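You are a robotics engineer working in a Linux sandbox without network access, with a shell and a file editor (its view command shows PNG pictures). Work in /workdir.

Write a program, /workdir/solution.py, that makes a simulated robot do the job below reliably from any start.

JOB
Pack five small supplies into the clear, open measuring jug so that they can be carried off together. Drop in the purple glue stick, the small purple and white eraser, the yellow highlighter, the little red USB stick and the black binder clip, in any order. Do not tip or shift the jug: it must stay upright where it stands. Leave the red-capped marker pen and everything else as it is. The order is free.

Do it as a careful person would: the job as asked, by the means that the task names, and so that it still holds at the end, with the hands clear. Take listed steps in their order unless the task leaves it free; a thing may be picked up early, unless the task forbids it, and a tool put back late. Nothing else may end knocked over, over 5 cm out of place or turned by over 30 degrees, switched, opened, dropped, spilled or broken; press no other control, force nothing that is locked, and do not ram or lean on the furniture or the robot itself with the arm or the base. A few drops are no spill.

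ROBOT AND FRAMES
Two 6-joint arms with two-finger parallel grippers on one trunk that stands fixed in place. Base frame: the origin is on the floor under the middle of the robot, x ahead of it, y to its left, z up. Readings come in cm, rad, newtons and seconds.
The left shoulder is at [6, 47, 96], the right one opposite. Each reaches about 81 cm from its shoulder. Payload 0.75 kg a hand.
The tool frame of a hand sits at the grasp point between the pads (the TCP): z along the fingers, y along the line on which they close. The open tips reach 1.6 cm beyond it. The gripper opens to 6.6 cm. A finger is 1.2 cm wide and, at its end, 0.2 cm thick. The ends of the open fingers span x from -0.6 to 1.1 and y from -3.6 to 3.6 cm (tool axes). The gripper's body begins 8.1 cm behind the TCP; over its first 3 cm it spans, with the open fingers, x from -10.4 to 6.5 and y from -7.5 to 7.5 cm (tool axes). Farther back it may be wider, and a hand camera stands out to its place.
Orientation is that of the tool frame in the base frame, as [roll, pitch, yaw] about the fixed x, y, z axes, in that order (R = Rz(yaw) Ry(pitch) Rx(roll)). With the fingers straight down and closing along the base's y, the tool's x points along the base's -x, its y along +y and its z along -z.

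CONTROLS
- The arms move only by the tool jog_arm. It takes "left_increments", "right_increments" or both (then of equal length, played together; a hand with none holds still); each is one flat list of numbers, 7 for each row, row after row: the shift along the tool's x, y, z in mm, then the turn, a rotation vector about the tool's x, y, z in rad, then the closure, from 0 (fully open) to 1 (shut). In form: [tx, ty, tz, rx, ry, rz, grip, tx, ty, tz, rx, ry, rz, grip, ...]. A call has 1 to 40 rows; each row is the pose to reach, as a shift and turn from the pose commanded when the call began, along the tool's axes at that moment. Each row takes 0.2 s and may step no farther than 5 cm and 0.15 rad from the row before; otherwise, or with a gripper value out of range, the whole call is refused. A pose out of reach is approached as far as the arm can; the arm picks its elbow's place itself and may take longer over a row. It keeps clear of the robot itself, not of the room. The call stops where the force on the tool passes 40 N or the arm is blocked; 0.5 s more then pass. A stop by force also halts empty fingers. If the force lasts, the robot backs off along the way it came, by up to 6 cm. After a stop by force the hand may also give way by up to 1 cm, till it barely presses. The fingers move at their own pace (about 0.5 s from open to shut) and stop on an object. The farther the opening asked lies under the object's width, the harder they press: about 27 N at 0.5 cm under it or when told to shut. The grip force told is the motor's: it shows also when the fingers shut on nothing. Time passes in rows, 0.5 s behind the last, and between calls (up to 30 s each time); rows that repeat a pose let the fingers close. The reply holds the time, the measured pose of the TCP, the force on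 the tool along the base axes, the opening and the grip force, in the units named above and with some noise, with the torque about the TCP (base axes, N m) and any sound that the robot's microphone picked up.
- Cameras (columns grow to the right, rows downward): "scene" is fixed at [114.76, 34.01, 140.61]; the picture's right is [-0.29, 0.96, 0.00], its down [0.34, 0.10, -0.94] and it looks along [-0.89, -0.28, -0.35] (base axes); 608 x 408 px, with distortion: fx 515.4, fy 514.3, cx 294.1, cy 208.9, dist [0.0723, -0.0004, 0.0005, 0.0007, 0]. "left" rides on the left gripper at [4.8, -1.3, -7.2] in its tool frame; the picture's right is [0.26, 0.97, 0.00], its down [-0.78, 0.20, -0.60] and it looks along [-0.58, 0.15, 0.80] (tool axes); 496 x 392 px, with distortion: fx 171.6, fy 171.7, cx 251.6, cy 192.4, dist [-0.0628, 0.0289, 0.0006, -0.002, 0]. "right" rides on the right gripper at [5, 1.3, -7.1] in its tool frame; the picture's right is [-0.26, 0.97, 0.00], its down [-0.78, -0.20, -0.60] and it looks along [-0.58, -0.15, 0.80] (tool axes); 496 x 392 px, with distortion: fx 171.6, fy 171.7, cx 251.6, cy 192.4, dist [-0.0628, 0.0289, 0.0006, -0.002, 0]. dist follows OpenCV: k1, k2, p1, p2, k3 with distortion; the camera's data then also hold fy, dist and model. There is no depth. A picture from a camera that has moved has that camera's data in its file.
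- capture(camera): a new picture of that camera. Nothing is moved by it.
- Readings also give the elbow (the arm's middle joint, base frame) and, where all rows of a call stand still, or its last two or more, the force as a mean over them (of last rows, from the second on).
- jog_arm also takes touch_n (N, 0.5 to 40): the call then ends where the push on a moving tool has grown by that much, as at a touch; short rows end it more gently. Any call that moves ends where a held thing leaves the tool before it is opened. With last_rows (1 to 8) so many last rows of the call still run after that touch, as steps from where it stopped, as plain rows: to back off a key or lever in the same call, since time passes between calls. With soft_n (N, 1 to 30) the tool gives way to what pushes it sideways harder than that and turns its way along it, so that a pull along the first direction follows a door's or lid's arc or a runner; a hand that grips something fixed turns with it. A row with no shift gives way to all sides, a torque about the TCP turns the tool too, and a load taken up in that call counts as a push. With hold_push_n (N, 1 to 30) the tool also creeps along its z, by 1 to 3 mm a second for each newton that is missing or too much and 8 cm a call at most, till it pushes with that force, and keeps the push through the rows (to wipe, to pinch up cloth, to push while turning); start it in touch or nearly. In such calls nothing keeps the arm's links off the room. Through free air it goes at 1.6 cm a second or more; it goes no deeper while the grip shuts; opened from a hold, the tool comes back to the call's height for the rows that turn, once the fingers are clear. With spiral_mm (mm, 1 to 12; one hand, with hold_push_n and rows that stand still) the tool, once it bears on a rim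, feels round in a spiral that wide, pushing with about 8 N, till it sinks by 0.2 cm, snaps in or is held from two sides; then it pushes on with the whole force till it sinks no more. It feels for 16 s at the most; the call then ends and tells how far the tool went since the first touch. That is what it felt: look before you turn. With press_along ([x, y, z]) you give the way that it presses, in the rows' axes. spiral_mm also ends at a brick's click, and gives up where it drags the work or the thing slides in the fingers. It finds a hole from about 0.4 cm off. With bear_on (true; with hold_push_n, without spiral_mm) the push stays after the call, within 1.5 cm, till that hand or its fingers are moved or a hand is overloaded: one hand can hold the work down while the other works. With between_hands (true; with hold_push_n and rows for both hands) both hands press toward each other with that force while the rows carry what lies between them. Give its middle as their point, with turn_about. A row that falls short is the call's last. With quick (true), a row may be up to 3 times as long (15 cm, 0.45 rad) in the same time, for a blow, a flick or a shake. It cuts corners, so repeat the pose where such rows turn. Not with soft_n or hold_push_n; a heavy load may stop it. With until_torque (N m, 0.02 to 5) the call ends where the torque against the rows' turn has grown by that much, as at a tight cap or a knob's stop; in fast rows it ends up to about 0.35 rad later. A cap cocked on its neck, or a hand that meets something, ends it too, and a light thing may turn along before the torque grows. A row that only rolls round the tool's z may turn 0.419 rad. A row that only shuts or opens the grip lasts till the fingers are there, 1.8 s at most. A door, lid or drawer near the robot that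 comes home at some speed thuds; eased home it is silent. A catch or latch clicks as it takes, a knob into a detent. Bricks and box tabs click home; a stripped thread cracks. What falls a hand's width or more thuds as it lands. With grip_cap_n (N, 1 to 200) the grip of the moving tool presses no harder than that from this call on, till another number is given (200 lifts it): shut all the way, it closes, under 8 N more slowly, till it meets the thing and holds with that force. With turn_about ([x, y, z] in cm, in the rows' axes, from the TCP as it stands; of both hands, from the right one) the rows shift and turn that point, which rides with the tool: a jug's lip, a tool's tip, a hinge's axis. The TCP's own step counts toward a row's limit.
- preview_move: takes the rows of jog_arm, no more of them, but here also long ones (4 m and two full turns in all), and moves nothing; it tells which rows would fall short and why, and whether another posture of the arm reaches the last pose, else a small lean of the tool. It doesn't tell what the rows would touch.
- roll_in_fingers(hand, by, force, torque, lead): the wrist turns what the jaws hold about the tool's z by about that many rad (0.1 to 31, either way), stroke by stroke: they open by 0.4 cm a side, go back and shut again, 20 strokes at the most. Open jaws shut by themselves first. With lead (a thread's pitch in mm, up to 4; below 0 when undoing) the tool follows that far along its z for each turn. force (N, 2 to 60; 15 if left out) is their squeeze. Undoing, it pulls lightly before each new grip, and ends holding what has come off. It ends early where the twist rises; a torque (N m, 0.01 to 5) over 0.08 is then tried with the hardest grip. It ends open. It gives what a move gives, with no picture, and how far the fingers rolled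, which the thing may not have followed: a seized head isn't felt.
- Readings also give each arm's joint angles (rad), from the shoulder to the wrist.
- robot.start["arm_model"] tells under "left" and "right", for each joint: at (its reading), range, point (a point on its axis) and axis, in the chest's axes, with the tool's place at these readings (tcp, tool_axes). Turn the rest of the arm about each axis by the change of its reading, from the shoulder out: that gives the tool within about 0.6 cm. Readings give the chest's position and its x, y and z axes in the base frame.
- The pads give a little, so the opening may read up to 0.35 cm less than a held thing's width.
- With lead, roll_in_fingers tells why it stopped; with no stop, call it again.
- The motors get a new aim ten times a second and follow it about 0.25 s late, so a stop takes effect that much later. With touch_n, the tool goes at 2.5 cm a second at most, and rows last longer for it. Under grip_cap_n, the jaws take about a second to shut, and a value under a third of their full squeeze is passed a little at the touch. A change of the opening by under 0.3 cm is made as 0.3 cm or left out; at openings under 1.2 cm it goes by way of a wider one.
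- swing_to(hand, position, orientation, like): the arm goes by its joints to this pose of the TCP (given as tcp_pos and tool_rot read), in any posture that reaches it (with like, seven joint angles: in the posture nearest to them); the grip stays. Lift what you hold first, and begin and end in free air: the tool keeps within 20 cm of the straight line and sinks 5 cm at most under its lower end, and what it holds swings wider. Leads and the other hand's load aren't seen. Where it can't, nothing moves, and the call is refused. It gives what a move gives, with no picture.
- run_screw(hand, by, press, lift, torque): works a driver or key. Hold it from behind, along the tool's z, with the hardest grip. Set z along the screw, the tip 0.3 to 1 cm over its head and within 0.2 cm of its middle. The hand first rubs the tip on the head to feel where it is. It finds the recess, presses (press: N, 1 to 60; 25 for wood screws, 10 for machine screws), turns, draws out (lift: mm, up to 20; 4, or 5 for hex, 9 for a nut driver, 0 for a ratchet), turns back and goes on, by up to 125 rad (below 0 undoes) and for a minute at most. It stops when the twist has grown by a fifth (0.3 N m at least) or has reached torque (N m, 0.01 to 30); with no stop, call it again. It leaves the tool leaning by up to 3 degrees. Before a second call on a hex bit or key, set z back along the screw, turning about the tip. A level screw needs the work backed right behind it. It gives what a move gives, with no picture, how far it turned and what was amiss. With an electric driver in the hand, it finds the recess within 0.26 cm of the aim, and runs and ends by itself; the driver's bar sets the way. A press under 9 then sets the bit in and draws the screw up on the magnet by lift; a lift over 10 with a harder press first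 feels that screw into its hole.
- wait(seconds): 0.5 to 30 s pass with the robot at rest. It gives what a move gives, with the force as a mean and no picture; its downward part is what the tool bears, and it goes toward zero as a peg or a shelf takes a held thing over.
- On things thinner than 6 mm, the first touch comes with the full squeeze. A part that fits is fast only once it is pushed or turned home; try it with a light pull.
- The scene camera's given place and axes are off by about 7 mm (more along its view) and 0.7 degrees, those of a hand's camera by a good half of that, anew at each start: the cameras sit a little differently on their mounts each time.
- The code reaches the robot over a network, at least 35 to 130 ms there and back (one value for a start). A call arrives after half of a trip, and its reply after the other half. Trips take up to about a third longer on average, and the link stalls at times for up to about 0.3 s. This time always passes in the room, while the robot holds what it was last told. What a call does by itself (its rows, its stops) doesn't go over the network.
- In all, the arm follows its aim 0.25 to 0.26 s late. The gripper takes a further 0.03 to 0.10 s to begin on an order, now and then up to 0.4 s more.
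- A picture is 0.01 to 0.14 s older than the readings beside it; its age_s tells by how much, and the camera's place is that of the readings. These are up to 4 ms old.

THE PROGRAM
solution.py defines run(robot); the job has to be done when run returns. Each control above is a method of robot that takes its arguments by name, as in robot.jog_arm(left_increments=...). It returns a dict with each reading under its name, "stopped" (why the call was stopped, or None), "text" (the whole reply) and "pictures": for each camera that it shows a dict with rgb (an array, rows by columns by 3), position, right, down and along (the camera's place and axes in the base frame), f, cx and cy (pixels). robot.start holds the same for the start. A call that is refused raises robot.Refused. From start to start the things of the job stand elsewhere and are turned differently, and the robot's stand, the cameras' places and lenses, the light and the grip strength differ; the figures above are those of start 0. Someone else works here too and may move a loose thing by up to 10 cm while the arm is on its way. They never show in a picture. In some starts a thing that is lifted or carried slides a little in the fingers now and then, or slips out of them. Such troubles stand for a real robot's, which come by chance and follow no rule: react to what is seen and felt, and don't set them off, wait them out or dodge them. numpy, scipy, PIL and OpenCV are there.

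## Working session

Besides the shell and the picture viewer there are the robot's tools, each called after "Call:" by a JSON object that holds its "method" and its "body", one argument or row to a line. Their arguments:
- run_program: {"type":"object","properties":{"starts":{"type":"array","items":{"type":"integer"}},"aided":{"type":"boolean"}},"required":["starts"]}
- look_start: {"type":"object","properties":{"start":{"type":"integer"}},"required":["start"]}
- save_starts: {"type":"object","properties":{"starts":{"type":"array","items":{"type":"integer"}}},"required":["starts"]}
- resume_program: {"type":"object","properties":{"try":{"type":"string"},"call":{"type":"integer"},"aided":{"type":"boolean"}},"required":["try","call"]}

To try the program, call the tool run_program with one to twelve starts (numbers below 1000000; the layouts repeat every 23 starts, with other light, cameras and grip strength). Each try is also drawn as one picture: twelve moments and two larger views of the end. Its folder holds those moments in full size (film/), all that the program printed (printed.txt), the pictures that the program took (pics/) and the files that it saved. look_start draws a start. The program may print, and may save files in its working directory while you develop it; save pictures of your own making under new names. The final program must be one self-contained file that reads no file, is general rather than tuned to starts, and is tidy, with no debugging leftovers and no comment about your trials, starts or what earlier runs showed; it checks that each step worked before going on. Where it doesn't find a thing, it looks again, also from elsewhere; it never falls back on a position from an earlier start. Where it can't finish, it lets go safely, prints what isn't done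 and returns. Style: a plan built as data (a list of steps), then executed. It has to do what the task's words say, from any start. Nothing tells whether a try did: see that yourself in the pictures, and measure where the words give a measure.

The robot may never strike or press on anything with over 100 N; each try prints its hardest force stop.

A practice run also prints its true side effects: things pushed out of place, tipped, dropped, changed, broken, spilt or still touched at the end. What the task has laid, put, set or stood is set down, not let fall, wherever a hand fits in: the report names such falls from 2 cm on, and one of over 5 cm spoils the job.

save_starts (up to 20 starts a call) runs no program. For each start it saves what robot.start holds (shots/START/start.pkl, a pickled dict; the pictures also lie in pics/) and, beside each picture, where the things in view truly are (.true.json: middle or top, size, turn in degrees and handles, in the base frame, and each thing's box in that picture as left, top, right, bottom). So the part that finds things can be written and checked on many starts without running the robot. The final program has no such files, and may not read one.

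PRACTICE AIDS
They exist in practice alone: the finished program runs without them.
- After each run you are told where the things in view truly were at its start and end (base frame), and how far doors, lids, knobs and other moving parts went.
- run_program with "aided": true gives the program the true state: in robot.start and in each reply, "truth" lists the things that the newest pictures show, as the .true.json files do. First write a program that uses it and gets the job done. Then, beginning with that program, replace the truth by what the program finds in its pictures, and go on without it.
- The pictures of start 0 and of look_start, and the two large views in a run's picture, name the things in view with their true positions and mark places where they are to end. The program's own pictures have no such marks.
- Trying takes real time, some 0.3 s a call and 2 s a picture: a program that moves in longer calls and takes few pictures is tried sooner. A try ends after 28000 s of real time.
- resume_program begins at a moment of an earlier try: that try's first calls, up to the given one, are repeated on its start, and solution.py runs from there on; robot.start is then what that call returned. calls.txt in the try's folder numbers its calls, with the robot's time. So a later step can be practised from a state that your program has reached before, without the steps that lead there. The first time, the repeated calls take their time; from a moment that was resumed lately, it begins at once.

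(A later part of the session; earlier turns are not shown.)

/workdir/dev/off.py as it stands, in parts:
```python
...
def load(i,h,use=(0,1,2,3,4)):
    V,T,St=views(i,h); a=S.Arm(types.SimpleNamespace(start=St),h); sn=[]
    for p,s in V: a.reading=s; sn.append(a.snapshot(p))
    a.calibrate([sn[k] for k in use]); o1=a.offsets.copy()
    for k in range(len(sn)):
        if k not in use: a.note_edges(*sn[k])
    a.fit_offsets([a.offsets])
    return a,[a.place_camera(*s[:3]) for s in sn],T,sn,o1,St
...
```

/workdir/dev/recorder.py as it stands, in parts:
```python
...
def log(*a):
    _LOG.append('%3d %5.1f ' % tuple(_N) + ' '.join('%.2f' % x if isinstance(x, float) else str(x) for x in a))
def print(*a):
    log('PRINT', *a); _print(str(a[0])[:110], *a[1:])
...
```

```bash
cd /workdir/dev && cat src/b1_bench.py src/b2_jug.py src/b3_things.py; cat ed.py calls.py pics.py
```

```text
# ---------------------------------------------------------------- finding the bench

def find_bench(views):
    """The near left corner of the table top: its edges are bright inside and dark outside."""
    corner = []
    for axis, inward, low, high in ((0, 1, 15.0, 45.0), (1, -1, 35.0, 85.0)):
        places, weights = [], []
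        for view in views:
            ends = view.on_level(view.straight_edges())
            run, middle = np.abs(ends[:, 1] - ends[:, 0]), ends.mean(axis=1)
            step = inward * np.eye(3)[axis]
            inside, outside = ([sample(view.grey, view.project(middle + side * depth * step), np.nan)
                                for depth in (1, 3, 6)] for side in (1, -1))
            distance = np.linalg.norm(middle - view.position, axis=1)
            keep = ((run[:, axis] < 0.06 * run[:, 1 - axis]) & (middle[:, axis] > low) & (middle[:, axis] < high)
                    & (np.min(inside, axis=0) > 1.1 * np.max(outside, axis=0)) & (distance < 65))
            if corner:
                keep &= np.abs(ends[..., 0].min(axis=1) - corner[0] - 9) < 13
            places.extend(middle[keep, axis])
            weights.extend((run[:, 1 - axis] / distance ** 2)[keep])
        if not places:
            return None
        places, weights = np.array(places), np.array(weights)
        agree = np.abs(places - places[:, None]) < 1.0
        corner.append(np.average(places, weights=weights * agree[(agree @ weights).argmax()]))
    return np.array(corner)


# ---------------------------------------------------------------- finding the jug

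JUG_HEIGHT = 14.5
JUG_FILL = 3.3
HANDLE_RADIUS = 9.35


def jug_radius(height):
    return 4.6 + 0.088 * height


def shading(view):
    """The log of the red light, which the jug dims most; nan where the gripper hides it."""
    image = np.log(cv2.GaussianBlur(view.rgb[..., 0].astype(np.float32), (0, 0), 1.0) + 8)
    return np.where(grown(view.free == 0, 2), np.nan, image)


def brightening(view, image, points, outward, faint=0.03):
    """From -1 to 1, how clearly an edge that is brighter outward runs through each point."""
    pixels = view.project(points)
    normal = 1.5 * unit(view.project(points + 0.2 * outward) - pixels)
    across, along = (sample(image, pixels + step, np.nan) - sample(image, pixels - step, np.nan)
                     for step in (normal, normal[..., ::-1] * [1, -1]))
    return np.nan_to_num(across * np.abs(across) / (across ** 2 + 3 * along ** 2 + faint ** 2))


def jug_evidence(view, places):
    """For each place, how well the foot, the fill line and the flanks of a jug there show."""
    feet = np.column_stack([places, np.full(len(places), TABLE_Z)])
    x, y, z = (view.position - feet).T
    flank = np.arccos(np.minimum(jug_radius(z) / np.maximum(np.hypot(x, y), 0.1), 1))[:, None]
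    ring = np.linspace(-np.pi, np.pi, 24, endpoint=False)
    foot, rise = ring[np.abs(ring) < 1.4], np.linspace(0.7, 10, 9)
    angles = np.hstack([np.tile(np.append(foot, ring), (len(places), 1)), flank * np.repeat([-1, 1], len(rise))])
    heights = np.concatenate([np.zeros(len(foot)), np.full(len(ring), JUG_FILL), rise, rise])[:, None]
    outward = heading(np.arctan2(y, x)[:, None] + angles)
    points = feet[:, None] + heights * UP + jug_radius(heights) * outward
    return brightening(view, shading(view), points, outward).mean(axis=1)


def find_jug(views, middle, spread):
    """The place of the jug's axis within spread of the middle, and the evidence of each view for it."""
    for span, step in ((spread, 0.5), ((0.6, 0.6), 0.1)):
        places = middle + combinations(*(np.arange(-half, half + 0.01, step) for half in span))
        evidence = np.array([jug_evidence(view, places) for view in views])
        best = np.sum(np.maximum(evidence, 0) ** 2, axis=0).argmax()
        middle = places[best]
    return middle, evidence[:, best]


def find_handle(views, jug):
    """Each direction in which the jug's handle may stand: an upright strip, darker than its sides."""
    angles = np.radians(np.arange(0.0, 360, 6))
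    bar = on_table(jug) + HANDLE_RADIUS * heading(angles)[:, None] + np.linspace(3, 10, 15)[:, None] * UP
    shifts = np.linspace(-0.6, 0.6, 9)[:, None, None, None]
    votes = {view.camera: np.zeros(len(angles)) for view in views}
    for view in views:
        across, image = unit(np.cross(bar - view.position, UP)), shading(view)
        sides = [np.max([brightening(view, image, bar + (shifts + side * half) * across, side * across).mean(axis=-1)
                         for half in (0.6, 0.8, 1.0)], axis=0) for side in (-1, 1)]
        off_flank = np.abs(np.abs(dot(across[:, 0], heading(angles))) * HANDLE_RADIUS - jug_radius(3)) > 1.1
        votes[view.camera] += off_flank * np.clip(np.min(sides, axis=0).max(axis=0), 0, 0.45) ** 2
    total = np.sum(np.sqrt(list(votes.values())), axis=0)
    return angles[total >= 0.87 * total.max()]


def jug_outline(view, jug, height=JUG_HEIGHT, margin=0.0):
    rings = [np.column_stack([jug + (jug_radius(z) + margin) * COMPASS, np.full(len(COMPASS), TABLE_Z + z)])
             for z in (0, height)]
    return view.outline(np.vstack(rings))


# ---------------------------------------------------------------- finding the small things

# One way in which a thing can rest, and how likely that is. Length, width and height are those of its
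# coloured part, and the plain tail goes on from one end of the length. The fingers close across the width,
# at one of the grips: distances along the length from the middle of the coloured part.
Form = namedtuple("Form", "name colour shape length width height tail grips odds")
FORMS = [
    Form("glue stick", "purple", "upright", 2.4, 2.4, 3.6, 6.1, [0.0], 1.0),
    Form("glue stick", "purple", "round", 3.6, 2.4, 2.4, 6.1, [3.0, 1.0, 5.0], 0.7),
    Form("eraser", "purple", "block", 3.6, 2.2, 1.2, 2.5, [0.8, -0.6, 2.4], 1.0),
    Form("eraser", "purple", "block", 3.6, 1.2, 2.2, 2.5, [0.8, -0.6, 2.4], 0.6),
    Form("highlighter", "yellow", "round", 11.2, 1.6, 1.6, 0.9, [0.4, -1.8, 2.6], 1.0),
    Form("USB stick", "red", "round", 4.4, 1.9, 0.9, 1.4, [0.3, -1.0, 1.2], 1.0),
    Form("marker pen", "red", "round", 4.3, 1.8, 1.8, 9.0, [], 1.0),
    Form("binder clip", "black", "round", 2.0, 3.2, 1.7, 3.3, [0.0], 1.0),
    Form("binder clip", "black", "block", 1.6, 1.5, 3.2, 3.5, [0.0], 0.5),
]
# A thing on the table: the place of its coloured part, and the direction of its tail.
Thing = namedtuple("Thing", "form xy yaw")
Sighting = namedtuple("Sighting", "thing patch quality weight")
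COLOUR_LIMITS = {"purple": 0.14, "yellow": 0.14, "red": 0.25, "black": 0.42}


def colour_level(form):
    return form.height / 2 + (form.tail if form.shape == "upright" else 0.0)


def from_thing(thing, points):
    return on_table(thing.xy) + points @ turn(thing.yaw * UP).T


def coloured_part(form):
    """Points that span the coloured part, in the thing's own axes."""
    if form.shape == "block":
        points = combinations((-1, 1), (-1, 1), (-1, 1))
    else:
        points = np.array([[end, a, b] for end in (-1, 1) for a, b in COMPASS[::2]])
        points = np.roll(points, 2 if form.shape == "upright" else int(form.width > form.length), axis=1)
    return points * [form.length / 2, form.width / 2, form.height / 2] + colour_level(form) * UP


def whole_box(form):
    """Two opposite corners of the whole thing, in its own axes."""
    low = np.array([-form.length / 2, -form.width / 2, 0.0])
    high = np.array([form.length / 2, form.width / 2, form.height])
    high[2 if form.shape == "upright" else 0] += form.tail
    return low, high


def colour_strength(view, colour, bench):
    """How strongly each pixel has the colour, with the table top taken as white."""
    rgb = cv2.GaussianBlur(view.rgb.astype(np.float32), (0, 0), 0.8)
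    if colour == "black":
        value = rgb.max(axis=2) + 4
        size = int(9 * view.focal[0] / max(view.position[2] - TABLE_Z, 8)) | 1
        return (1 - value / cv2.morphologyEx(value, cv2.MORPH_CLOSE, np.ones((size, size)))) * view.free
    table = on_table(bench) + combinations(np.arange(1, 26), np.arange(-110, 0, 2), [0])
    pixels = view.project(table[view.sees(table)]).astype(int)
    white = np.median(rgb[pixels[:, 1], pixels[:, 0]] if len(pixels) > 10 else rgb[view.free > 0], axis=0) + 1
    red, green, blue = np.moveaxis(rgb / white, -1, 0)
    excess = {"red": red - np.maximum(green, blue) - np.abs(green - blue),
              "yellow": np.minimum(red, green) - blue,
              "purple": np.minimum(2 * (red - green), blue - green)}[colour]
    return excess / (np.max([red, green, blue], axis=0) + 0.12) * view.free


def patches(view, strength, colour):
    """The rim pixels of each patch of the colour."""
    limit = COLOUR_LIMITS[colour]
    grain = max(1, round(0.15 * view.focal[0] / max(view.position[2] - TABLE_Z, 8)))
    mask = strength > limit
    if colour == "black":
        mask = grown(~grown(~mask, grain), grain)
    count, labels, stats, _ = cv2.connectedComponentsWithStats(
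        grown(mask, 2 * grain if colour == "yellow" else 0).astype(np.uint8))
    for label in range(1, count):
        patch = (labels == label) & mask if stats[label, cv2.CC_STAT_AREA] >= 20 else None
        if patch is not None and patch.sum() >= 20:
            patch &= strength > 0.5 * np.percentile(strength[patch], 80)
            yield cv2.convexHull(cv2.findNonZero(patch.astype(np.uint8)))[:, 0].astype(float)


def fit_form(view, rim, form):
    """Lay the form's outline onto a patch. Returns the thing, the misfit and the share that is hidden."""
    spans = rim @ COMPASS.T
    seen = spans.max(axis=0) + 0.6
    at_border = sample(grown(view.free == 0, 2).astype(np.uint8), rim, 1.0) > 0.5
    hidden = at_border[spans.argmax(axis=0)]
    flat = view.on_level(rim, colour_level(form))
    middle, (a, b), angle = cv2.minAreaRect(flat[:, :2].astype(np.float32))
    start = np.array([*middle, np.radians(angle + 90 * ((b > a) == (form.length > form.width)))])
    points = coloured_part(form)
    ball = view.project(flat.mean(axis=0) + 0.5 * np.eye(3)) - view.project(flat.mean(axis=0) - 0.5 * np.eye(3))
    scale = np.linalg.norm(ball @ COMPASS.T, axis=0)

    def misses(place):
        miss = (view.project(from_thing(Thing(form, place[:2], place[2]), points)) @ COMPASS.T).max(axis=0) - seen
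        return np.append(np.where(hidden, np.minimum(miss, 0), miss) / scale, 0.1 * (place - start))

    best = least_squares(misses, start, method="lm", max_nfev=60)
    misfit = np.sqrt(np.sum(best.fun[:-3] ** 2) / max(np.sum(~hidden), 1))
    return Thing(form, best.x[:2], best.x[2]), misfit, hidden.mean()


def flanks(view, image, thing, near, far):
    """How clearly two edges run side by side from near to far along a thing's axis; nan if hidden."""
    stations = np.linspace(near, far, 9)
    middle = from_thing(thing, combinations(stations, [0], [thing.form.height / 2]))
    across = heading(thing.yaw + np.pi / 2)
    middle = middle[view.sees(middle + 1.5 * across) & view.sees(middle - 1.5 * across)]
    if len(middle) < 4:
        return np.nan
    halves = np.arange(0.4, thing.form.width / 2 + 0.7, 0.1)[:, None, None]
    return min(np.abs(brightening(view, image, middle + side * halves * across, across, 0.07).mean(axis=1)).max()
               for side in (-1, 1))


def tail_match(view, image, thing):
    """From 0 to 1, how clearly the tail shows where it should, with nothing more at either end."""
    end, tail = thing.form.length / 2, thing.form.tail
    if thing.form.shape == "upright" or tail < 1:
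        return 0.7
    strips = [(end + 0.3 * tail, end + min(0.9 * tail, 6)), (end + tail + 1.0, end + tail + 3.2), (-end - 1, -end - 3)]
    shown = np.array([flanks(view, image, thing, *strip) for strip in strips]) ** 3
    on_tail, beyond, before = np.nan_to_num(shown / (shown + 0.4 ** 3), nan=0.35)
    return (0.15 + 0.85 * on_tail) * (1 - 0.9 * beyond) * (1 - 0.9 * before)


def sightings(view, forms, bench, jug):
    """Every way to read a patch of the picture as one of the forms, on the table outside the jug."""
    behind_jug, image = jug_outline(view, jug).astype(np.uint8), shading(view)
    for colour in sorted({form.colour for form in forms}):
        for number, rim in enumerate(patches(view, colour_strength(view, colour, bench), colour)):
            if sample(behind_jug, rim).mean() > 0.6:
                continue
            for form in forms:
                flat = view.on_level(rim, colour_level(form))
                depth, across = (flat.mean(axis=0)[:2] - bench) * [1, -1]
                distance = np.linalg.norm(flat.mean(axis=0) - view.position)
                if (form.colour != colour or distance > 48 or not 0 < depth < BENCH_DEPTH or across < 0
                        or not 1.2 < np.linalg.norm(np.ptp(flat, axis=0)) < 20):
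                    continue
                thing, misfit, hidden = fit_form(view, rim, form)
                match, yaw = max((tail_match(view, image, thing._replace(yaw=yaw)), yaw)
                                 for yaw in (thing.yaw, thing.yaw + np.pi))
                quality = match * form.odds * (1 - hidden) ** 2 / (1 + (misfit / 0.28) ** 2) ** 2
                if quality > 0.03:
                    yield Sighting(thing._replace(yaw=yaw), (view, colour, number), quality, quality / distance ** 2)


def identify(seen, known):
    """The things that explain the sightings best, each with its support; a patch counts only once."""
    def group(one):
        return [other for other in seen if other.thing.form == one.thing.form
                and np.linalg.norm(other.thing.xy - one.thing.xy) < 2.0]

    def support(one):
        last = known.get(one.thing.form.name)
        expected = last and np.linalg.norm(last.xy - one.thing.xy) < 2.5
        return sum(other.quality for other in group(one)) * (3 if expected else 1)

    found = {}
    while seen:
        best = max(seen, key=support)
        members = group(best)
        weights = np.array([one.weight for one in members])
        ways = np.exp(1j * np.array([one.thing.yaw for one in members]))
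        axis = np.sqrt(weights @ ways ** 2)
        yaw = np.angle(axis if (weights @ ways / axis).real > 0 else -axis)
        form, used = best.thing.form, {one.patch for one in members}
        thing = Thing(form, np.average([one.thing.xy for one in members], axis=0, weights=weights), yaw)
        found[form.name] = thing, sum(one.quality for one in members)
        seen = [one for one in seen if one.thing.form.name != form.name and one.patch not in used]
    return found


def sub(p,*pairs):
    p='/workdir/dev/'+p; s=open(p).read()
    for a,b in zip(pairs[::2],pairs[1::2]):
        assert s.count(a)==1,(s.count(a),a)
        s=s.replace(a,b)
    open(p,'w').write(s)
def between(p,a,b,new):
    p='/workdir/dev/'+p; s=open(p).read(); i=s.index(a); j=s.index(b,i) if b else len(s)
    open(p,'w').write(s[:i]+new+s[j:])
import sys,pickle,glob,numpy as np
np.set_printoptions(precision=2,suppress=True,linewidth=200)
L=pickle.load(open(glob.glob('/workdir/runs/%s/log.pkl'%sys.argv[1])[0],'rb'))
for i in range(int(sys.argv[2]),min(len(L),int(sys.argv[3])+1)):
    n,k,o=L[i]
    if n!='jog_arm' or isinstance(o,str): print(i,n,o if isinstance(o,str) else k); continue
    h='left' if 'left_increments' in k else 'right'; r=np.reshape(k[h+'_increments'],(-1,7))
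    print(i,'%.1f'%o['time_s'],h[0],len(r),np.array(o[h+'_tcp_pos']),np.degrees(o[h+'_tool_rot']).round(),'F',np.round(o[h+'_ft_force']),'w',o[h+'_grip_width'],np.array(o[h+'_joint angles'])[[0,1,3,4,5,6]],(o['stopped'] or '')[:60])
from lib import *
import sys,glob
ims=[]
for arg in sys.argv[1:]:
    run,sel=arg.split(':'); L=pickle.load(open(glob.glob('/workdir/runs/%s/log.pkl'%run)[0],'rb'))
    for part in sel.split(','):
        a,b=(part.split('-')*2)[:2]
        for i in range(int(a),min(int(b)+1,len(L))):
            if L[i][0]=='capture':
                im=cv2.resize(np.array(list(L[i][2]['pictures'].values())[0]['rgb']),(496,392)); cv2.putText(im,'%s %d'%(run,i),(4,380),0,.7,(255,255,0),2); ims.append(im)
n=3 if len(ims)<=9 else 4 if len(ims)<=16 else 5
g=grid(ims,min(n,len(ims))); f=min(1,1500/g.shape[1]); save('z',cv2.resize(g,None,fx=f,fy=f,interpolation=cv2.INTER_AREA))
```

```bash
cd /workdir && ls; ls runs 2>/dev/null | tail -30; ls dev
```

```text
dev
pics
runs
shots
solution.py
start0
summ.py
002_start0
002_start4
003_start0
003_start1
003_start10
003_start11
003_start2
003_start3
003_start4
003_start5
003_start6
003_start7
003_start8
003_start9
004_start0
005_start0
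006_start0
007_start0
008_start0
009_start1
009_start10
009_start11
009_start2
009_start3
009_start4
009_start5
009_start6
009_start7
009_start8
009_start9
base.py
build.py
calls.py
ed.py
fing.py
lib.py
manh.py
mount.py
mounts.pkl
off.py
pics.py
recorder.py
rot2.py
rot3.py
rots.pkl
src
t1.py
t10.py
t11.py
t12.py
t13.py
t2.py
t3.py
t4.py
t5.py
t6.py
t7.py
t8.py
t9.py
t9b.py
```

```bash
cd /workdir && for r in 008_start0 009_start1 009_start6 009_start9 009_start2; do echo == $r; grep -E "touch|grip|PRINT|STOP" runs/$r/log.txt | cut -c1-150; done
```

```text
== 008_start0
 37  56.5   touch -0.32 [-4.0, -1.3, -0.7] True
 38  57.9   touch -0.32 [-1.7, -0.8, 0.5] True
 40  60.1   grip [-0.1   0.09 -0.3 ] [-0.04  0.07  0.26] 1.57
 65 101.7   grip [ 0.03 -0.15 -0.15] [-0.03 -0.42  0.07] 2.33
 87 132.8   touch 0.29 [-0.4, 0.8, -3.1] True
 88 133.9   touch 0.36 [2.2, -1.5, 0.7] True
 90 136.2   grip [-0.3   0.33  0.32] [0.55 0.53 0.02] 2.09
109 166.3 PRINT close_in: the USB stick is not where it was
123 189.3   touch 0.14 [0.9, 0.7, 0.2] True
124 190.4   touch 0.14 [-0.9, -0.8, -1.8] True
126 192.7   grip [-0.22 -0.12  0.17] [-0.46  0.67  0.05] 1.69
145 222.9   touch 0.08 [-0.2, -0.2, -1.8] True
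146 224.3   touch 0.08 [3.7, 0.2, 1.4] True
148 226.5   grip [-0.24 -0.17  0.08] [-0.62  0.78 -0.47] 3.09
159 245.3 PRINT packed ['highlighter', 'glue stick', 'eraser', 'USB stick', 'binder clip']
== 009_start1
 36  55.3   touch 0.07 [-8.4, -4.6, -1.4] True
 37  56.7   touch 0.05 [-2.2, -0.5, -1.4] True
 39  59.0   grip [-0.09 -0.11  0.09] [-0.53  0.63  0.  ] 1.45
 60  94.1   grip [ 0.21 -0.    0.05] [-0.26 -0.28 -0.01] 2.31
 80 122.7   touch -0.09 [1.8, -1.2, 0.1] True
 81 123.8   touch -0.06 [-6.6, 5.5, -0.8] True
 83 126.0   grip [-0.46  0.28 -0.02] [ 0.77  1.17 -0.48] 2.09
105 162.7   touch 0.03 [1.9, 1.2, -0.4] True
106 163.7   touch 0.05 [-3.2, -4.1, -2.2] True
108 166.0   grip [-0.31 -0.33  0.19] [-1.02  0.86  0.06] 1.69
128 199.3   touch 0.03 [-4.5, -4.2, -3.2] True
129 200.3   touch 0.04 [-7.1, -4.0, -1.1] True
131 202.8   grip [-0.11  0.08  0.04] [-0.45  0.45  0.27] 3.10
146 227.0 PRINT packed ['highlighter', 'glue stick', 'eraser', 'USB stick', 'binder clip']
== 009_start6
 38  58.0   touch 1.44 [0.0, -0.2, -2.3] True
 39  58.8   touch 1.44 [-2.6, -2.1, -1.9] True
 39  58.8 PRINT grip: the fingers met something above the table
 49  78.3   touch 0.07 [-12.1, -10.7, -1.6] True
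 50  79.9   touch 0.07 [-9.8, -9.2, -1.6] True
 52  82.2   grip [-0.04 -0.08  0.29] [-0.38  0.51 -0.23] 1.55
 74 115.2   grip [-0.09  0.08 -0.28] [ 0.38  0.2  -0.01] 2.33
 95 145.2   touch -0.04 [1.5, -2.3, -0.9] True
 96 146.6   touch -0.04 [1.9, -2.6, -0.4] True
 98 148.8   grip [-0.14  0.18 -0.02] [ 0.42  0.67 -0.34] 2.08
118 179.1   touch 1.10 [2.3, 4.1, -1.8] True
119 180.1   touch 1.10 [-0.9, 0.5, -1.4] True
119 180.1 PRINT grip: the fingers met something above the table
130 199.9   touch -0.02 [-0.1, 1.0, -0.7] True
131 201.4   touch -0.03 [-5.1, -5.4, -1.7] True
133 203.6   grip [-0.24 -0.15  0.  ] [-0.56  0.58 -0.07] 1.68
155 241.3   touch -0.02 [-3.8, -0.5, -0.1] True
156 242.6   touch -0.02 [-3.3, -0.3, 0.2] True
158 244.9   grip [ 0.03 -0.04  0.  ] [-0.02  0.09 -0.01] 3.09
172 271.0 PRINT packed ['highlighter', 'glue stick', 'eraser', 'USB stick', 'binder clip']
== 009_start9
 39  58.8   touch 0.14 [-5.5, -2.7, -2.5] True
 40  59.9   touch 0.15 [-7.9, -3.5, -1.6] True
 42  62.2   grip [-0.    0.02  0.32] [-0.02  0.31  0.46] 1.45
 43  64.4 STOP stopped in row 6 (right hand): the held thing left the tool; the commanded pose is now the measured one
 43  64.4 PRINT lift: stopped in row 6 (right hand): the held thing left the tool; the commanded pose is now the measured one
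 57  93.5   touch 0.11 [-6.6, -3.7, -1.0] True
 58  94.8   touch 0.20 [3.0, 1.3, -0.1] True
 60  97.0   grip [0.1  0.06 0.15] [-0.07 -0.05  0.07] 1.45
 81 136.9   grip [ 0.13 -0.   -0.04] [ 0.05 -0.15 -0.05] 2.34
101 165.9   touch 0.01 [-2.0, 2.1, 0.4] True
102 167.2   touch 0.01 [-1.9, 2.3, -1.0] True
104 169.5   grip [ 0.01 -0.    0.  ] [ 0.05  0.18 -0.06] 2.08
125 202.5   touch 0.02 [-1.0, -0.9, -0.1] True
126 203.7   touch 0.02 [-0.2, -1.6, -1.1] True
128 205.9   grip [-0.09 -0.13  0.04] [-0.37  0.29  0.01] 1.68
142 227.8 PRINT hover: the binder clip is not where it was
153 246.2   touch 0.24 [-5.2, -0.3, -2.2] True
154 247.3   touch 0.24 [-2.5, -1.6, -1.6] True
156 249.5   grip [-0.35 -0.17  0.35] [-0.17  1.11 -0.25] 3.14
168 269.4 PRINT packed ['highlighter', 'glue stick', 'eraser', 'USB stick', 'binder clip']
== 009_start2
 39  58.5   touch 1.89 [-1.8, -0.8, -2.1] True
 40  59.7   touch 1.90 [-2.5, -0.5, 0.7] True
 40  59.7 PRINT grip: the fingers met something above the table
 51  73.5   touch 1.08 [-2.9, -0.7, -2.5] True
 52  74.6   touch 1.09 [-2.7, -0.8, -0.5] True
 54  76.9   grip [-0.3  -0.7   1.21] [-0.    0.44  0.13] 1.33
 55  78.1 STOP stopped in row 3 (right hand): the held thing left the tool; the commanded pose is now the measured one
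 55  78.1 PRINT lift: stopped in row 3 (right hand): the held thing left the tool; the commanded pose is now the measured one
 69 104.8   touch 0.13 [-6.8, -2.2, -0.8] True
 70 106.1   touch 0.23 [-3.0, -0.9, -1.3] True
 72 108.4   grip [ 0.04 -0.02  0.23] [ 0.16 -0.04  0.26] 1.47
 94 149.3   grip [ 0.21  0.03 -0.  ] [ 0.3  -0.22 -0.29] 2.31
111 172.1 PRINT hover: the eraser is not where it was
647 627.9 STOP stopped in row 2 (left hand): the force on the tool passed its limit at 44 N (the readings are from after the stop); the commanded pose
647 627.9 PRINT hover: stopped in row 2 (left hand): the force on the tool passed its limit at 44 N (the readings are from after the stop); the comman
```

```bash
cd /workdir/dev && python calls.py 009_start6 30 53; python calls.py 009_start6 113 120; python - <<'E'
import pickle,numpy as np
np.set_printoptions(precision=3,suppress=True,linewidth=200)
L=pickle.load(open('/workdir/runs/009_start6/log.pkl','rb'))
for i in (38,39,49,50):
    print(L[i][2]['text'][:900]); k=L[i][1]; print(np.reshape([v for kk,v in k.items() if 'incr' in kk][0],(-1,7))[[0,1,-1]])
E
```

```text
30 47.4 r 20 [ 40.6  -11.26 102.04] [161. -10. 122.] F [13. 13.  1.] w 6.59 [0.77 0.24 1.43 0.1  1.11 1.78] 
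31 50.2 r 11 [ 39.97 -18.49 101.77] [-178.  -20.   58.] F [12. 10.  1.] w 6.59 [0.63 0.09 1.64 0.17 1.11 2.71] 
32 51.6 r 3 [ 39.81 -18.61 101.68] [-178.  -19.   58.] F [10.  8.  2.] w 4.41 [0.63 0.08 1.65 0.17 1.1  2.71] 
33 capture {'camera': 'right'}
34 54.0 r 8 [ 41.92 -15.41  93.38] [-179.  -21.   56.] F [2. 0. 5.] w 4.41 [0.67 0.26 1.7  0.16 0.85 2.74] 
35 55.0 r 2 [ 41.68 -15.15  91.69] [-179.  -19.   57.] F [ 0. -1.  4.] w 4.41 [0.68 0.29 1.71 0.16 0.83 2.74] 
36 capture {'camera': 'right'}
37 56.6 r 4 [ 42.04 -14.58  88.96] [-179.  -19.   57.] F [-0. -2.  5.] w 4.41 [0.68 0.36 1.71 0.17 0.78 2.72] 
38 58.0 r 17 [ 41.9  -14.5   88.03] [-178.  -18.   57.] F [ 0. -0. -2.] w 4.41 [0.69 0.38 1.71 0.17 0.77 2.72] stopped in row 4 (right hand): the force on the tool changed
39 58.8 r 14 [ 41.91 -14.51  88.03] [-178.  -18.   57.] F [-3. -2. -2.] w 4.41 [0.69 0.38 1.71 0.17 0.77 2.72] stopped in row 1 (right hand): the force on the tool changed
40 60.0 r 3 [ 41.98 -14.45  88.05] [-179.  -18.   57.] F [2. 0. 1.] w 4.41 [0.69 0.38 1.71 0.17 0.77 2.72] 
41 61.6 r 5 [ 41.79 -14.56  92.75] [-178.  -17.   57.] F [ 0. -1. -9.] w 4.41 [0.69 0.31 1.63 0.15 0.93 2.76] 
42 66.3 r 20 [ 41.7  -14.31 100.51] [175.   3. 169.] F [-12. -13.  -7.] w 4.41 [0.74 0.36 1.26 0.01 1.41 0.93] 
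43 69.5 r 13 [ 41.82 -13.67 102.68] [-177.   -3. -123.] F [-17. -17. -10.] w 4.41 [ 0.77  0.52  0.93 -0.06  1.74 -0.23] 
44 70.7 r 3 [ 41.83 -13.65 102.71] [-177.   -3. -123.] F [-16. -16.  -9.] w 4.41 [ 0.77  0.52  0.93 -0.06  1.74 -0.23] 
45 capture {'camera': 'right'}
46 73.2 r 8 [ 42.65 -13.55  92.42] [-179.  -11. -122.] F [3. 3. 7.] w 4.41 [ 0.76  0.67  1.02 -0.06  1.62 -0.24] 
47 capture {'camera': 'right'}
48 75.0 r 5 [ 42.41 -14.32  89.12] [-180.  -11. -123.] F [3. 4. 5.] w 4.41 [ 0.75  0.67  1.13 -0.05  1.52 -0.24] 
49 78.3 r 17 [ 42.13 -14.79  86.69] [-180.  -11. -123.] F [-12. -11.  -2.] w 4.41 [ 0.75  0.69  1.2  -0.05  1.45 -0.23] stopped in row 13 (right hand): the force on the tool change
50 79.9 r 8 [ 42.17 -14.76  86.69] [-180.  -11. -123.] F [-10.  -9.  -2.] w 4.41 [ 0.75  0.69  1.2  -0.05  1.45 -0.23] stopped in row 5 (right hand): the force on the tool changed
51 80.8 r 1 [ 42.09 -14.83  86.74] [-180.  -12. -123.] F [-12. -10.  -3.] w 4.41 [ 0.75  0.69  1.19 -0.05  1.46 -0.23] 
52 82.2 r 3 [ 42.13 -14.78  86.91] [-180.  -12. -123.] F [-12. -11.  -1.] w 1.55 [ 0.75  0.69  1.19 -0.05  1.46 -0.23] 
53 83.8 r 5 [ 42.04 -14.89  92.38] [-180.  -13. -123.] F [-0. -1. -9.] w 1.55 [ 0.75  0.66  1.06 -0.05  1.65 -0.24] 
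113 172.6 r 3 [ 34.92 -15.77 102.34] [-180.   -1. -125.] F [2. 3. 2.] w 4.66 [ 0.83  0.25  1.37 -0.01  1.55 -0.13] 
114 capture {'camera': 'right'}
115 175.2 r 9 [ 35.11 -14.75  92.61] [-179.   -1. -135.] F [3. 2. 6.] w 4.66 [ 0.84  0.33  1.58 -0.01  1.25  0.05] 
116 capture {'camera': 'right'}
117 177.0 r 5 [ 34.94 -14.86  89.16] [-180.   -0. -135.] F [2. 3. 5.] w 4.66 [ 0.84  0.37  1.64 -0.01  1.14  0.05] 
118 179.1 r 17 [ 34.93 -14.75  87.7 ] [-180.   -1. -134.] F [ 2.  4. -2.] w 4.66 [ 0.84  0.4   1.65 -0.    1.12  0.04] stopped in row 7 (right hand): the force on the tool changed
119 180.1 r 11 [ 34.84 -14.88  87.7 ] [-180.   -2. -135.] F [-1.  0. -1.] w 4.66 [ 0.84  0.4   1.65 -0.    1.13  0.04] stopped in row 2 (right hand): the force on the tool changed
120 181.3 r 3 [ 34.84 -14.89  87.7 ] [-180.   -2. -135.] F [-3. -3. -2.] w 4.66 [ 0.84  0.4   1.65 -0.    1.13  0.04] 
time_s: 58.0
left_tcp_pos: [28.29, 41.84, 113.83]
left_tool_rot: [3.042, 0.026, 3.136]
left_ft_force: [-2.3, 1.7, -2.8]
left_moment: [-0.17, -0.21, -0.06]
left_grip_width: 6.59
left_gripper_force: 0.0
left_joint angles: [0.318, -0.396, 0.0, 1.705, -0.106, 1.838, 0.286]
left_elbow: [0.2, 48.88, 126.01]
right_tcp_pos: [41.9, -14.5, 88.03]
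right_tool_rot: [-3.114, -0.314, 0.995]
right_ft_force: [0.0, -0.2, -2.3]
right_moment: [0.18, -0.32, -0.06]
right_grip_width: 4.41
right_gripper_force: 0.1
right_joint angles: [0.686, 0.375, 0.0, 1.709, 0.175, 0.773, 2.721]
right_elbow: [18.8, -36.48, 121.7]
right joints allow a turn about the tool's z of: [0.349, -5.76]
chest position: [0.01, 0.0, 95.99]
chest axes: [[1.0, 0.0, 0.0], [0.0, 1.0, 0.0], [0.0, 0.0, 1.0]]
stopped in row 4 (right hand): the force on the tool changed by as much as was asked; the commanded pose now lies on the row's line, as fa
[[ 0.26   0.031  2.444 -0.     0.001 -0.     0.333]
 [ 0.521  0.062  4.887 -0.     0.002 -0.     0.333]
 [-2.705  0.641 40.999 -0.002  0.007 -0.     0.333]]
time_s: 58.8
left_tcp_pos: [28.31, 41.82, 113.85]
left_tool_rot: [3.042, 0.026, 3.136]
left_ft_force: [-2.1, 2.4, -3.7]
left_moment: [-0.15, -0.3, -0.1]
left_grip_width: 6.59
left_gripper_force: 0.0
left_joint angles: [0.319, -0.394, 0.0, 1.705, -0.106, 1.838, 0.286]
left_elbow: [0.2, 48.88, 126.01]
right_tcp_pos: [41.91, -14.51, 88.03]
right_tool_rot: [-3.114, -0.312, 0.995]
right_ft_force: [-2.6, -2.1, -1.9]
right_moment: [-0.02, -0.16, 0.02]
right_grip_width: 4.41
right_gripper_force: 0.1
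right_joint angles: [0.686, 0.375, 0.0, 1.709, 0.173, 0.773, 2.721]
right_elbow: [18.8, -36.48, 121.7]
right joints allow a turn about the tool's z of: [0.349, -5.76]
chest position: [0.01, 0.0, 95.99]
chest axes: [[1.0, 0.0, 0.0], [0.0, 1.0, 0.0], [0.0, 0.0, 1.0]]
stopped in row 1 (right hand): the force on the tool changed by as much as was asked; the commanded pose now lies on the row's line, as f
[[ 0.949  0.3    2.216 -0.001  0.003 -0.     0.333]
 [ 1.898  0.6    4.432 -0.002  0.007 -0.     0.333]
 [ 0.746  2.212 32.167 -0.007  0.019 -0.001  0.333]]
time_s: 78.3
left_tcp_pos: [28.31, 41.79, 113.9]
left_tool_rot: [3.04, 0.024, 3.136]
left_ft_force: [-1.6, 0.8, -0.5]
left_moment: [-0.1, -0.08, -0.04]
left_grip_width: 6.59
left_gripper_force: 0.0
left_joint angles: [0.321, -0.394, 0.0, 1.703, -0.108, 1.84, 0.286]
left_elbow: [0.29, 48.89, 125.99]
right_tcp_pos: [42.13, -14.79, 86.69]
right_tool_rot: [-3.135, -0.197, -2.15]
right_ft_force: [-12.1, -10.7, -1.6]
right_moment: [0.18, -0.32, 0.05]
right_grip_width: 4.41
right_gripper_force: 0.1
right_joint angles: [0.75, 0.686, 0.0, 1.196, -0.054, 1.452, -0.23]
right_elbow: [23.29, -30.9, 115.4]
right joints allow a turn about the tool's z of: [3.142, -2.793]
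chest position: [0.01, 0.0, 95.99]
chest axes: [[1.0, 0.0, 0.0], [0.0, 1.0, 0.0], [0.0, 0.0, 1.0]]
stopped in row 13 (right hand): the force on the tool changed by as much as was asked; the commanded pose now lies on the row's line, as
[[-0.027  0.014  2.433  0.     0.     0.     0.333]
 [-0.053  0.027  4.866  0.     0.     0.001  0.333]
 [-3.318  0.256 41.122  0.     0.001  0.003  0.333]]
time_s: 79.9
left_tcp_pos: [28.31, 41.79, 113.9]
left_tool_rot: [3.041, 0.025, 3.134]
left_ft_force: [-1.4, -0.3, -1.3]
left_moment: [-0.06, -0.08, -0.05]
left_grip_width: 6.59
left_gripper_force: 0.2
left_joint angles: [0.321, -0.394, 0.0, 1.703, -0.108, 1.84, 0.286]
left_elbow: [0.29, 48.89, 125.99]
right_tcp_pos: [42.17, -14.76, 86.69]
right_tool_rot: [-3.133, -0.195, -2.152]
right_ft_force: [-9.8, -9.2, -1.6]
right_moment: [0.23, -0.28, 0.05]
right_grip_width: 4.41
right_gripper_force: 0.1
right_joint angles: [0.75, 0.686, 0.0, 1.196, -0.054, 1.45, -0.229]
right_elbow: [23.29, -30.9, 115.4]
right joints allow a turn about the tool's z of: [3.142, -2.793]
chest position: [0.01, 0.0, 95.99]
chest axes: [[1.0, 0.0, 0.0], [0.0, 1.0, 0.0], [0.0, 0.0, 1.0]]
stopped in row 5 (right hand): the force on the tool changed by as much as was asked; the commanded pose now lies on the row's line, a
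[[-1.277  0.122  0.913  0.003 -0.006 -0.002  0.333]
 [-1.696  0.135  3.097  0.003 -0.006 -0.002  0.333]
 [-4.21   0.216 16.197  0.003 -0.006 -0.002  0.333]]
```

```bash
cd /workdir/dev && cat > slide.py <<'E'
import sys,pickle,glob,numpy as np
from scipy.spatial.transform import Rotation as R
np.set_printoptions(precision=1,suppress=True,linewidth=200)
N=('glue stick','eraser','highlighter','usb stick','binder clip')
for f in sorted(sum((glob.glob('/workdir/runs/%s/log.pkl'%a) for a in sys.argv[1:] if a!='-v'),[])):
    L=pickle.load(open(f,'rb')); cur={}
    for i,(n,k,o) in enumerate(L):
        if isinstance(o,str) or 'truth' not in o or 'left_tcp_pos' not in o: continue
        for h in ('left','right'):
            held=o[h+'_gripper_force']>5 and o[h+'_grip_width']>0.5
            if not held:
                if h in cur:
                    c=cur.pop(h); A=np.array([x[1] for x in c]); d=A-A[0]
                    if '-v' in sys.argv or np.abs(d[:,:3]).max()>0.35 or np.abs(d[:,3]).max()>5: print(f.split('/')[3],c[0][2],[x[0] for x in c][::len(c)-1 or 1],'first',A[0],'d',*d[np.r_[True,np.abs(np.diff(d*[1,1,1,.1],axis=0)).max(1)>.25]][1:])
                continue
            p=np.array(o[h+'_tcp_pos']); M=R.from_euler('xyz',o[h+'_tool_rot']).as_matrix()
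            ts=[t for t in o['truth'] if t['name'] in N and np.linalg.norm(t['centre']-p)<5]
            if ts:
                t=min(ts,key=lambda t:np.linalg.norm(t['centre']-p))
                if i==int(1e9): print(t)
                ang=0
                if 'axes' in t:
                    ax=np.array(t['axes']); a=ax[int(np.argmax(t['size']))]@M; ang=np.degrees(np.arctan(a[2]/a[0])) if t['name']!='glue stick' else np.degrees(np.arctan(a[0]/a[2]))
                cur.setdefault(h,[]).append((i,np.r_[(t['centre']-p)@M,ang],t['name']))
E
python - <<'E'
import pickle
L=pickle.load(open('/workdir/runs/009_start6/log.pkl','rb'))
for i in (55,56,58): print(i,L[i][0],[t for t in L[i][2].get('truth',[]) if t['name']=='highlighter'])
E
python slide.py '008*' '009*' -v
```

```text
55 capture [{'name': 'highlighter', 'centre': [41.9, 1.8, 110.7], 'size': [12.2, 1.7, 1.7], 'yaw': -125.0, 'tilt': 43, 'foot_top_z': [105.9, 115.5]}]
56 jog_arm [{'name': 'highlighter', 'centre': [46.7, 8.5, 110.1], 'size': [12.2, 1.7, 1.7], 'yaw': -124.0, 'tilt': 63, 'foot_top_z': [104.2, 116.0]}]
58 jog_arm [{'name': 'highlighter', 'centre': [46.9, 8.7, 108.0], 'size': [12.2, 1.7, 1.7], 'yaw': -126.0, 'tilt': 62, 'foot_top_z': [102.2, 113.8]}]
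008_start0 highlighter [40, 50] first [ 2.9 -0.5  1.9  0. ] d [-0.2  0.3  0.9  0. ]
008_start0 glue stick [65, 75] first [1.9 0.4 2.2 0. ] d [-0.  -0.4  0.   0. ] [ 0.1 -0.1  0.3  0. ]
008_start0 eraser [90, 96] first [0.4 0.7 1.5 0. ] d [ 0.1 -0.3  0.   0. ] [ 0.1 -0.7 -0.4  0. ]
008_start0 usb stick [126, 132] first [1.2 0.  1.2 0. ] d [-0.  -0.1  0.4  0. ]
008_start0 binder clip [148, 154] first [ 1.7 -0.1  0.7  0. ] d [0.1 0.  0.5 0. ] [0.1 0.1 0.8 0. ]
009_start1 highlighter [39, 45] first [ 1.3 -0.2  1.3  0. ] d [0.1 0.5 0.  0. ]
009_start1 glue stick [60, 68] first [2.3 0.4 2.2 0. ] d [ 0.3 -0.2 -0.4  0. ] [ 0.3  0.2 -0.3  0. ]
009_start1 eraser [83, 91] first [ 1.7 -0.   1.   0. ] d [ 0.1  0.6 -0.1  0. ]
009_start1 usb stick [108, 115] first [ 0.5 -0.2  1.4  0. ] d [ 0.   0.6 -0.1  0. ]
009_start1 binder clip [131, 141] first [-1.1 -0.1  0.9  0. ] d [-0.2  0.4 -0.1  0. ] [-0.6  0.5 -0.2  0. ]
009_start10 highlighter [40, 53] first [2.8 0.3 1.3 0. ] d [ 0.  -0.4 -0.1  0. ] [-0.4 -0.   0.1  0. ]
009_start10 glue stick [70, 78] first [2.  0.2 2.3 0. ] d [-0.1 -0.5 -0.6  0. ] [ 0.   0.2 -0.5  0. ]
009_start10 binder clip [836, 843] first [1.5 0.  0.8 0. ] d [-0.2  0.1 -0.4  0. ] [ 0.2  0.  -0.5  0. ]
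009_start11 highlighter [52, 61] first [-1.4 -0.1  1.4  0. ] d [-0.2  0.5 -0.   0. ]
009_start11 glue stick [76, 85] first [ 1.4 -0.3  2.6  0. ] d
009_start11 usb stick [863, 869] first [ 1.  -0.1  1.2  0. ] d
009_start11 binder clip [885, 892] first [1.9 0.1 0.7 0. ] d
009_start2 highlighter [54] first [0.4 0.  2.5 0. ] d
009_start2 highlighter [72, 79] first [ 0.2 -0.1  1.1  0. ] d [-0.3 -0.1  0.1  0. ] [ 0.2 -0.3 -0.   0. ]
009_start2 glue stick [94, 104] first [ 1.5 -0.7  2.6  0. ] d [0.  0.7 0.5 0. ] [0.  0.3 0.4 0. ]
009_start3 highlighter [49, 58] first [-1.5 -0.3  1.8  0. ] d [ 0.5 -0.7  0.   0. ] [ 1.5 -0.2  0.   0. ] [ 0.9 -0.8  0.3  0. ]
009_start3 glue stick [75, 83] first [2.1 0.4 2.2 0. ] d [-0.  -0.4 -0.4  0. ] [ 0.1  0.2 -0.1  0. ]
009_start4 highlighter [40, 47] first [ 2.2 -0.5  2.3  0. ] d [ 0.3  0.4 -0.3  0. ]
009_start4 glue stick [62, 68] first [ 0.8 -0.4  2.9  0. ] d [-0.3 -0.5  0.1  0. ] [-0.  -0.7 -0.1  0. ]
009_start5 highlighter [50, 59] first [-2.  -0.7  1.1  0. ] d [-0.1  0.7  0.2  0. ] [0.1 1.2 0.2 0. ] [0.4 2.2 0.2 0. ] [0.4 2.6 0.2 0. ]
009_start5 glue stick [73, 83] first [ 1.6 -0.1  2.4  0. ] d [-0.   0.4  0.1  0. ]
009_start6 highlighter [52, 59] first [-2.9  0.3  0.4  0. ] d
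009_start6 glue stick [74, 82] first [1.5 0.8 2.3 0. ] d [ 0.  -0.3  0.   0. ] [ 0.4 -1.   0.1  0. ] [ 0.3 -0.7 -0.   0. ]
009_start6 eraser [98, 105] first [ 0.7 -0.5  1.   0. ] d [ 0.3  0.6 -0.1  0. ]
009_start6 usb stick [133, 141] first [ 1.3 -0.3  1.1  0. ] d [-0.2  0.2 -0.   0. ]
009_start6 binder clip [158, 166] first [ 1.7 -0.1  0.7  0. ] d [-0.2  0.2 -0.   0. ]
009_start7 highlighter [47, 53] first [2.  0.3 2.4 0. ] d [ 0.2 -0.6 -0.3  0. ] [ 0.3 -0.9 -0.1  0. ]
009_start7 glue stick [68, 76] first [2.  0.2 2.3 0. ] d [ 0.  -0.4 -0.1  0. ]
009_start8 highlighter [40, 50] first [ 1.6 -0.4  1.4  0. ] d [0.  0.8 0.4 0. ]
009_start8 glue stick [64, 74] first [ 2.  -0.3  2.1  0. ] d [ 0.2  0.5 -0.1  0. ]
009_start9 highlighter [42] first [ 2.1 -0.1  2.3  0. ] d
009_start9 highlighter [60, 67] first [ 2.2 -0.1  2.2  0. ] d [0.1 0.1 0.1 0. ]
009_start9 glue stick [81, 88] first [ 1.5 -0.5  2.5  0. ] d
009_start9 eraser [104, 111] first [-0.1 -0.1  1.   0. ] d [ 0.1 -0.3 -0.1  0. ]
009_start9 usb stick [128, 134] first [ 0.6 -0.1  1.1  0. ] d [0.  0.  0.3 0. ]
009_start9 binder clip [156, 162] first [-1.7  0.2  2.7  0. ] d
```

```bash
cd /workdir/dev && awk '$1>=30 && $1<=64' ../runs/009_start5/log.txt | cut -c1-170; python calls.py 009_start5 50 61; awk '$1>=33 && $1<=46' ../runs/009_start9/log.txt | cut -c1-170; python pics.py 009_start5:44-64 009_start3:48-62 009_start6:52-86
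```

```text
 32  48.4     saw glu0(55.0,15.7)0.67 hig4(48.1,-10.4)0.41
 32  48.4   aim [ 48.09 -10.42] [-0.12  0.19] -1.13
 34  50.7     saw hig4(48.3,-10.5)0.35 USB5(63.3,-3.7)0.03
 34  50.7   aim [ 48.28 -10.54] [ 0.19 -0.12] 0.98
 36  53.7   touch 1.76 [10.8, 7.0, 0.3] True
 37  54.7   touch 1.79 [-4.6, -3.8, 0.5] True
 37  54.7 PRINT grip: the fingers met something above the table
 39  59.0 highlighter right [ 49.97 -11.63  87.13] [ 12.22 -20.94 176.64] 4.82
 42  62.0     saw hig4(48.1,-11.0)0.65 glu0(54.8,14.1)0.62 bin7(53.5,-24.0)0.30 USB5(38.7,-13.5)0.30
 42  62.0   aim [ 48.1  -10.96] [-0.18 -0.42] -0.80
 45  65.1     saw hig4(48.4,-11.2)0.68 USB5(38.9,-13.7)0.51 bin7(53.6,-23.4)0.08 glu0(55.0,13.5)0.07
 45  65.1   aim [ 48.4  -11.22] [ 0.29 -0.26] 0.37
 47  69.8   touch 0.00 [-0.4, 0.4, 0.5] True
 48  70.8   touch 0.00 [8.2, 5.5, 2.4] True
 50  72.9       truth highlighter [ 48.5 -11.1  85.9 180.    8. ]
 50  72.9   grip [-0.06 -0.12  0.1 ] [-0.72  0.44 -0.3 ] 1.47
 51  74.5       truth highlighter [ 46.9 -12.5  90.4 180.    9. ]
 52  79.1       truth highlighter [ 41.6  -4.9 107.1 110.   32. ]
 53  81.2       truth highlighter [ 39.2  -1.6 110.   55.   49. ]
 54  81.2 jug [42.31  1.7 ] 0.63 [42.31  1.7 ] 0.63
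 54  81.2   fused [42.31  1.7 ]
 55  82.9       truth highlighter [ 42.4   3.3 107.2  57.   70. ]
 56  83.7       truth highlighter [ 42.2   3.1 108.7  57.   71. ]
 57  84.6       truth highlighter [ 42.1   2.9 107.2  57.   71. ]
 58  86.2       truth highlighter [ 41.9   3.  104.9  58.   73. ]
 59  87.1       truth highlighter [ 41.8   3.1 103.2  56.   72. ]
 59  87.1   drop [ 42.03   0.42 102.26] [ 40.08 -29.9   53.28] 2.06 [-0.12 -0.02  0.25] 1.45
 60  88.5 TEXT ['heard: thud']
 60  88.5       truth highlighter [42.5  2.9 90.  42.  58. ]
 64  92.8 jug [42.31  1.5 ] 0.57 [42.31  1.5 ] 0.57
 64  92.8   fused [42.31  1.7 ]
 64  92.8     saw glu0(55.5,14.7)0.34 era2(39.4,15.6)0.03
 64  92.8 glue stick left [55.11 13.93 92.85] [-13.69 -26.69 -27.16] 5.20
50 72.9 r 3 [ 50.02 -12.44  87.23] [-163.  -14.  -12.] F [-10.  -8.  -1.] w 1.47 [ 0.67  0.57  1.43 -0.    0.76 -2.29] 
51 74.5 r 5 [ 48.26 -13.75  91.71] [-164.  -14.  -12.] F [15. 10. -4.] w 1.47 [ 0.67  0.45  1.47  0.    0.85 -2.3 ] 
52 79.1 r 20 [ 41.62  -7.33 107.66] [-167.   17.  -83.] F [-2. -3. -9.] w 1.45 [ 0.81  0.37  1.06  0.08  1.34 -0.85] 
53 81.2 r 8 [ 38.17  -3.79 110.34] [ 173.   24. -131.] F [-11. -14. -11.] w 1.45 [0.89 0.36 0.99 0.11 1.36 0.01] 
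54 capture {'camera': 'right'}
55 82.9 r 5 [ 42.22   0.73 106.7 ] [ 170.   47. -137.] F [12. 14.  4.] w 1.45 [0.9  0.33 1.32 0.12 0.68 0.01] 
56 83.7 r 1 [ 42.03   0.6  108.08] [ 169.   48. -137.] F [11. 13.  1.] w 1.45 [0.9  0.3  1.32 0.12 0.66 0.01] 
57 84.6 r 2 [ 41.95   0.3  106.66] [ 169.   48. -138.] F [14. 16.  4.] w 1.45 [0.9  0.3  1.38 0.11 0.61 0.02] 
58 86.2 r 5 [ 41.98   0.29 104.23] [ 169.   50. -138.] F [3. 2. 5.] w 1.45 [0.9  0.3  1.48 0.1  0.47 0.02] 
59 87.1 r 2 [ 41.91   0.4  102.51] [ 169.   49. -139.] F [-5. -6.  0.] w 1.45 [0.91 0.32 1.49 0.11 0.47 0.02] 
60 88.5 r 3 [ 41.9    0.41 102.45] [ 169.   49. -139.] F [-2. -1.  3.] w 2.85 [0.91 0.32 1.49 0.11 0.47 0.02] 
61 90.2 r 6 [ 42.     0.66 106.39] [ 170.   47. -137.] F [-3. -4. -7.] w 2.85 [0.9  0.32 1.34 0.11 0.65 0.01] 
 33  50.2     saw hig4(48.9,-16.3)0.64
 33  50.2   aim [ 48.93 -16.29] [-0.03 -0.13] 0.44
 36  53.4     saw hig4(49.0,-16.4)0.66
 36  53.4   aim [ 48.97 -16.44] [ 0.03 -0.15] -0.29
 39  58.8   touch 0.14 [-5.5, -2.7, -2.5] True
 40  59.9   touch 0.15 [-7.9, -3.5, -1.6] True
 42  62.2       truth highlighter [ 48.7 -16.6  85.9  68.    2. ]
 42  62.2   grip [-0.    0.02  0.32] [-0.02  0.31  0.46] 1.45
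 43  64.4 STOP stopped in row 6 (right hand): the held thing left the tool; the commanded pose is now the measured one
 43  64.4       truth highlighter [ 48.3 -17.1  85.9  70.    0. ]
 43  64.4 PRINT lift: stopped in row 6 (right hand): the held thing left the tool; the commanded pose is now the measured one
```

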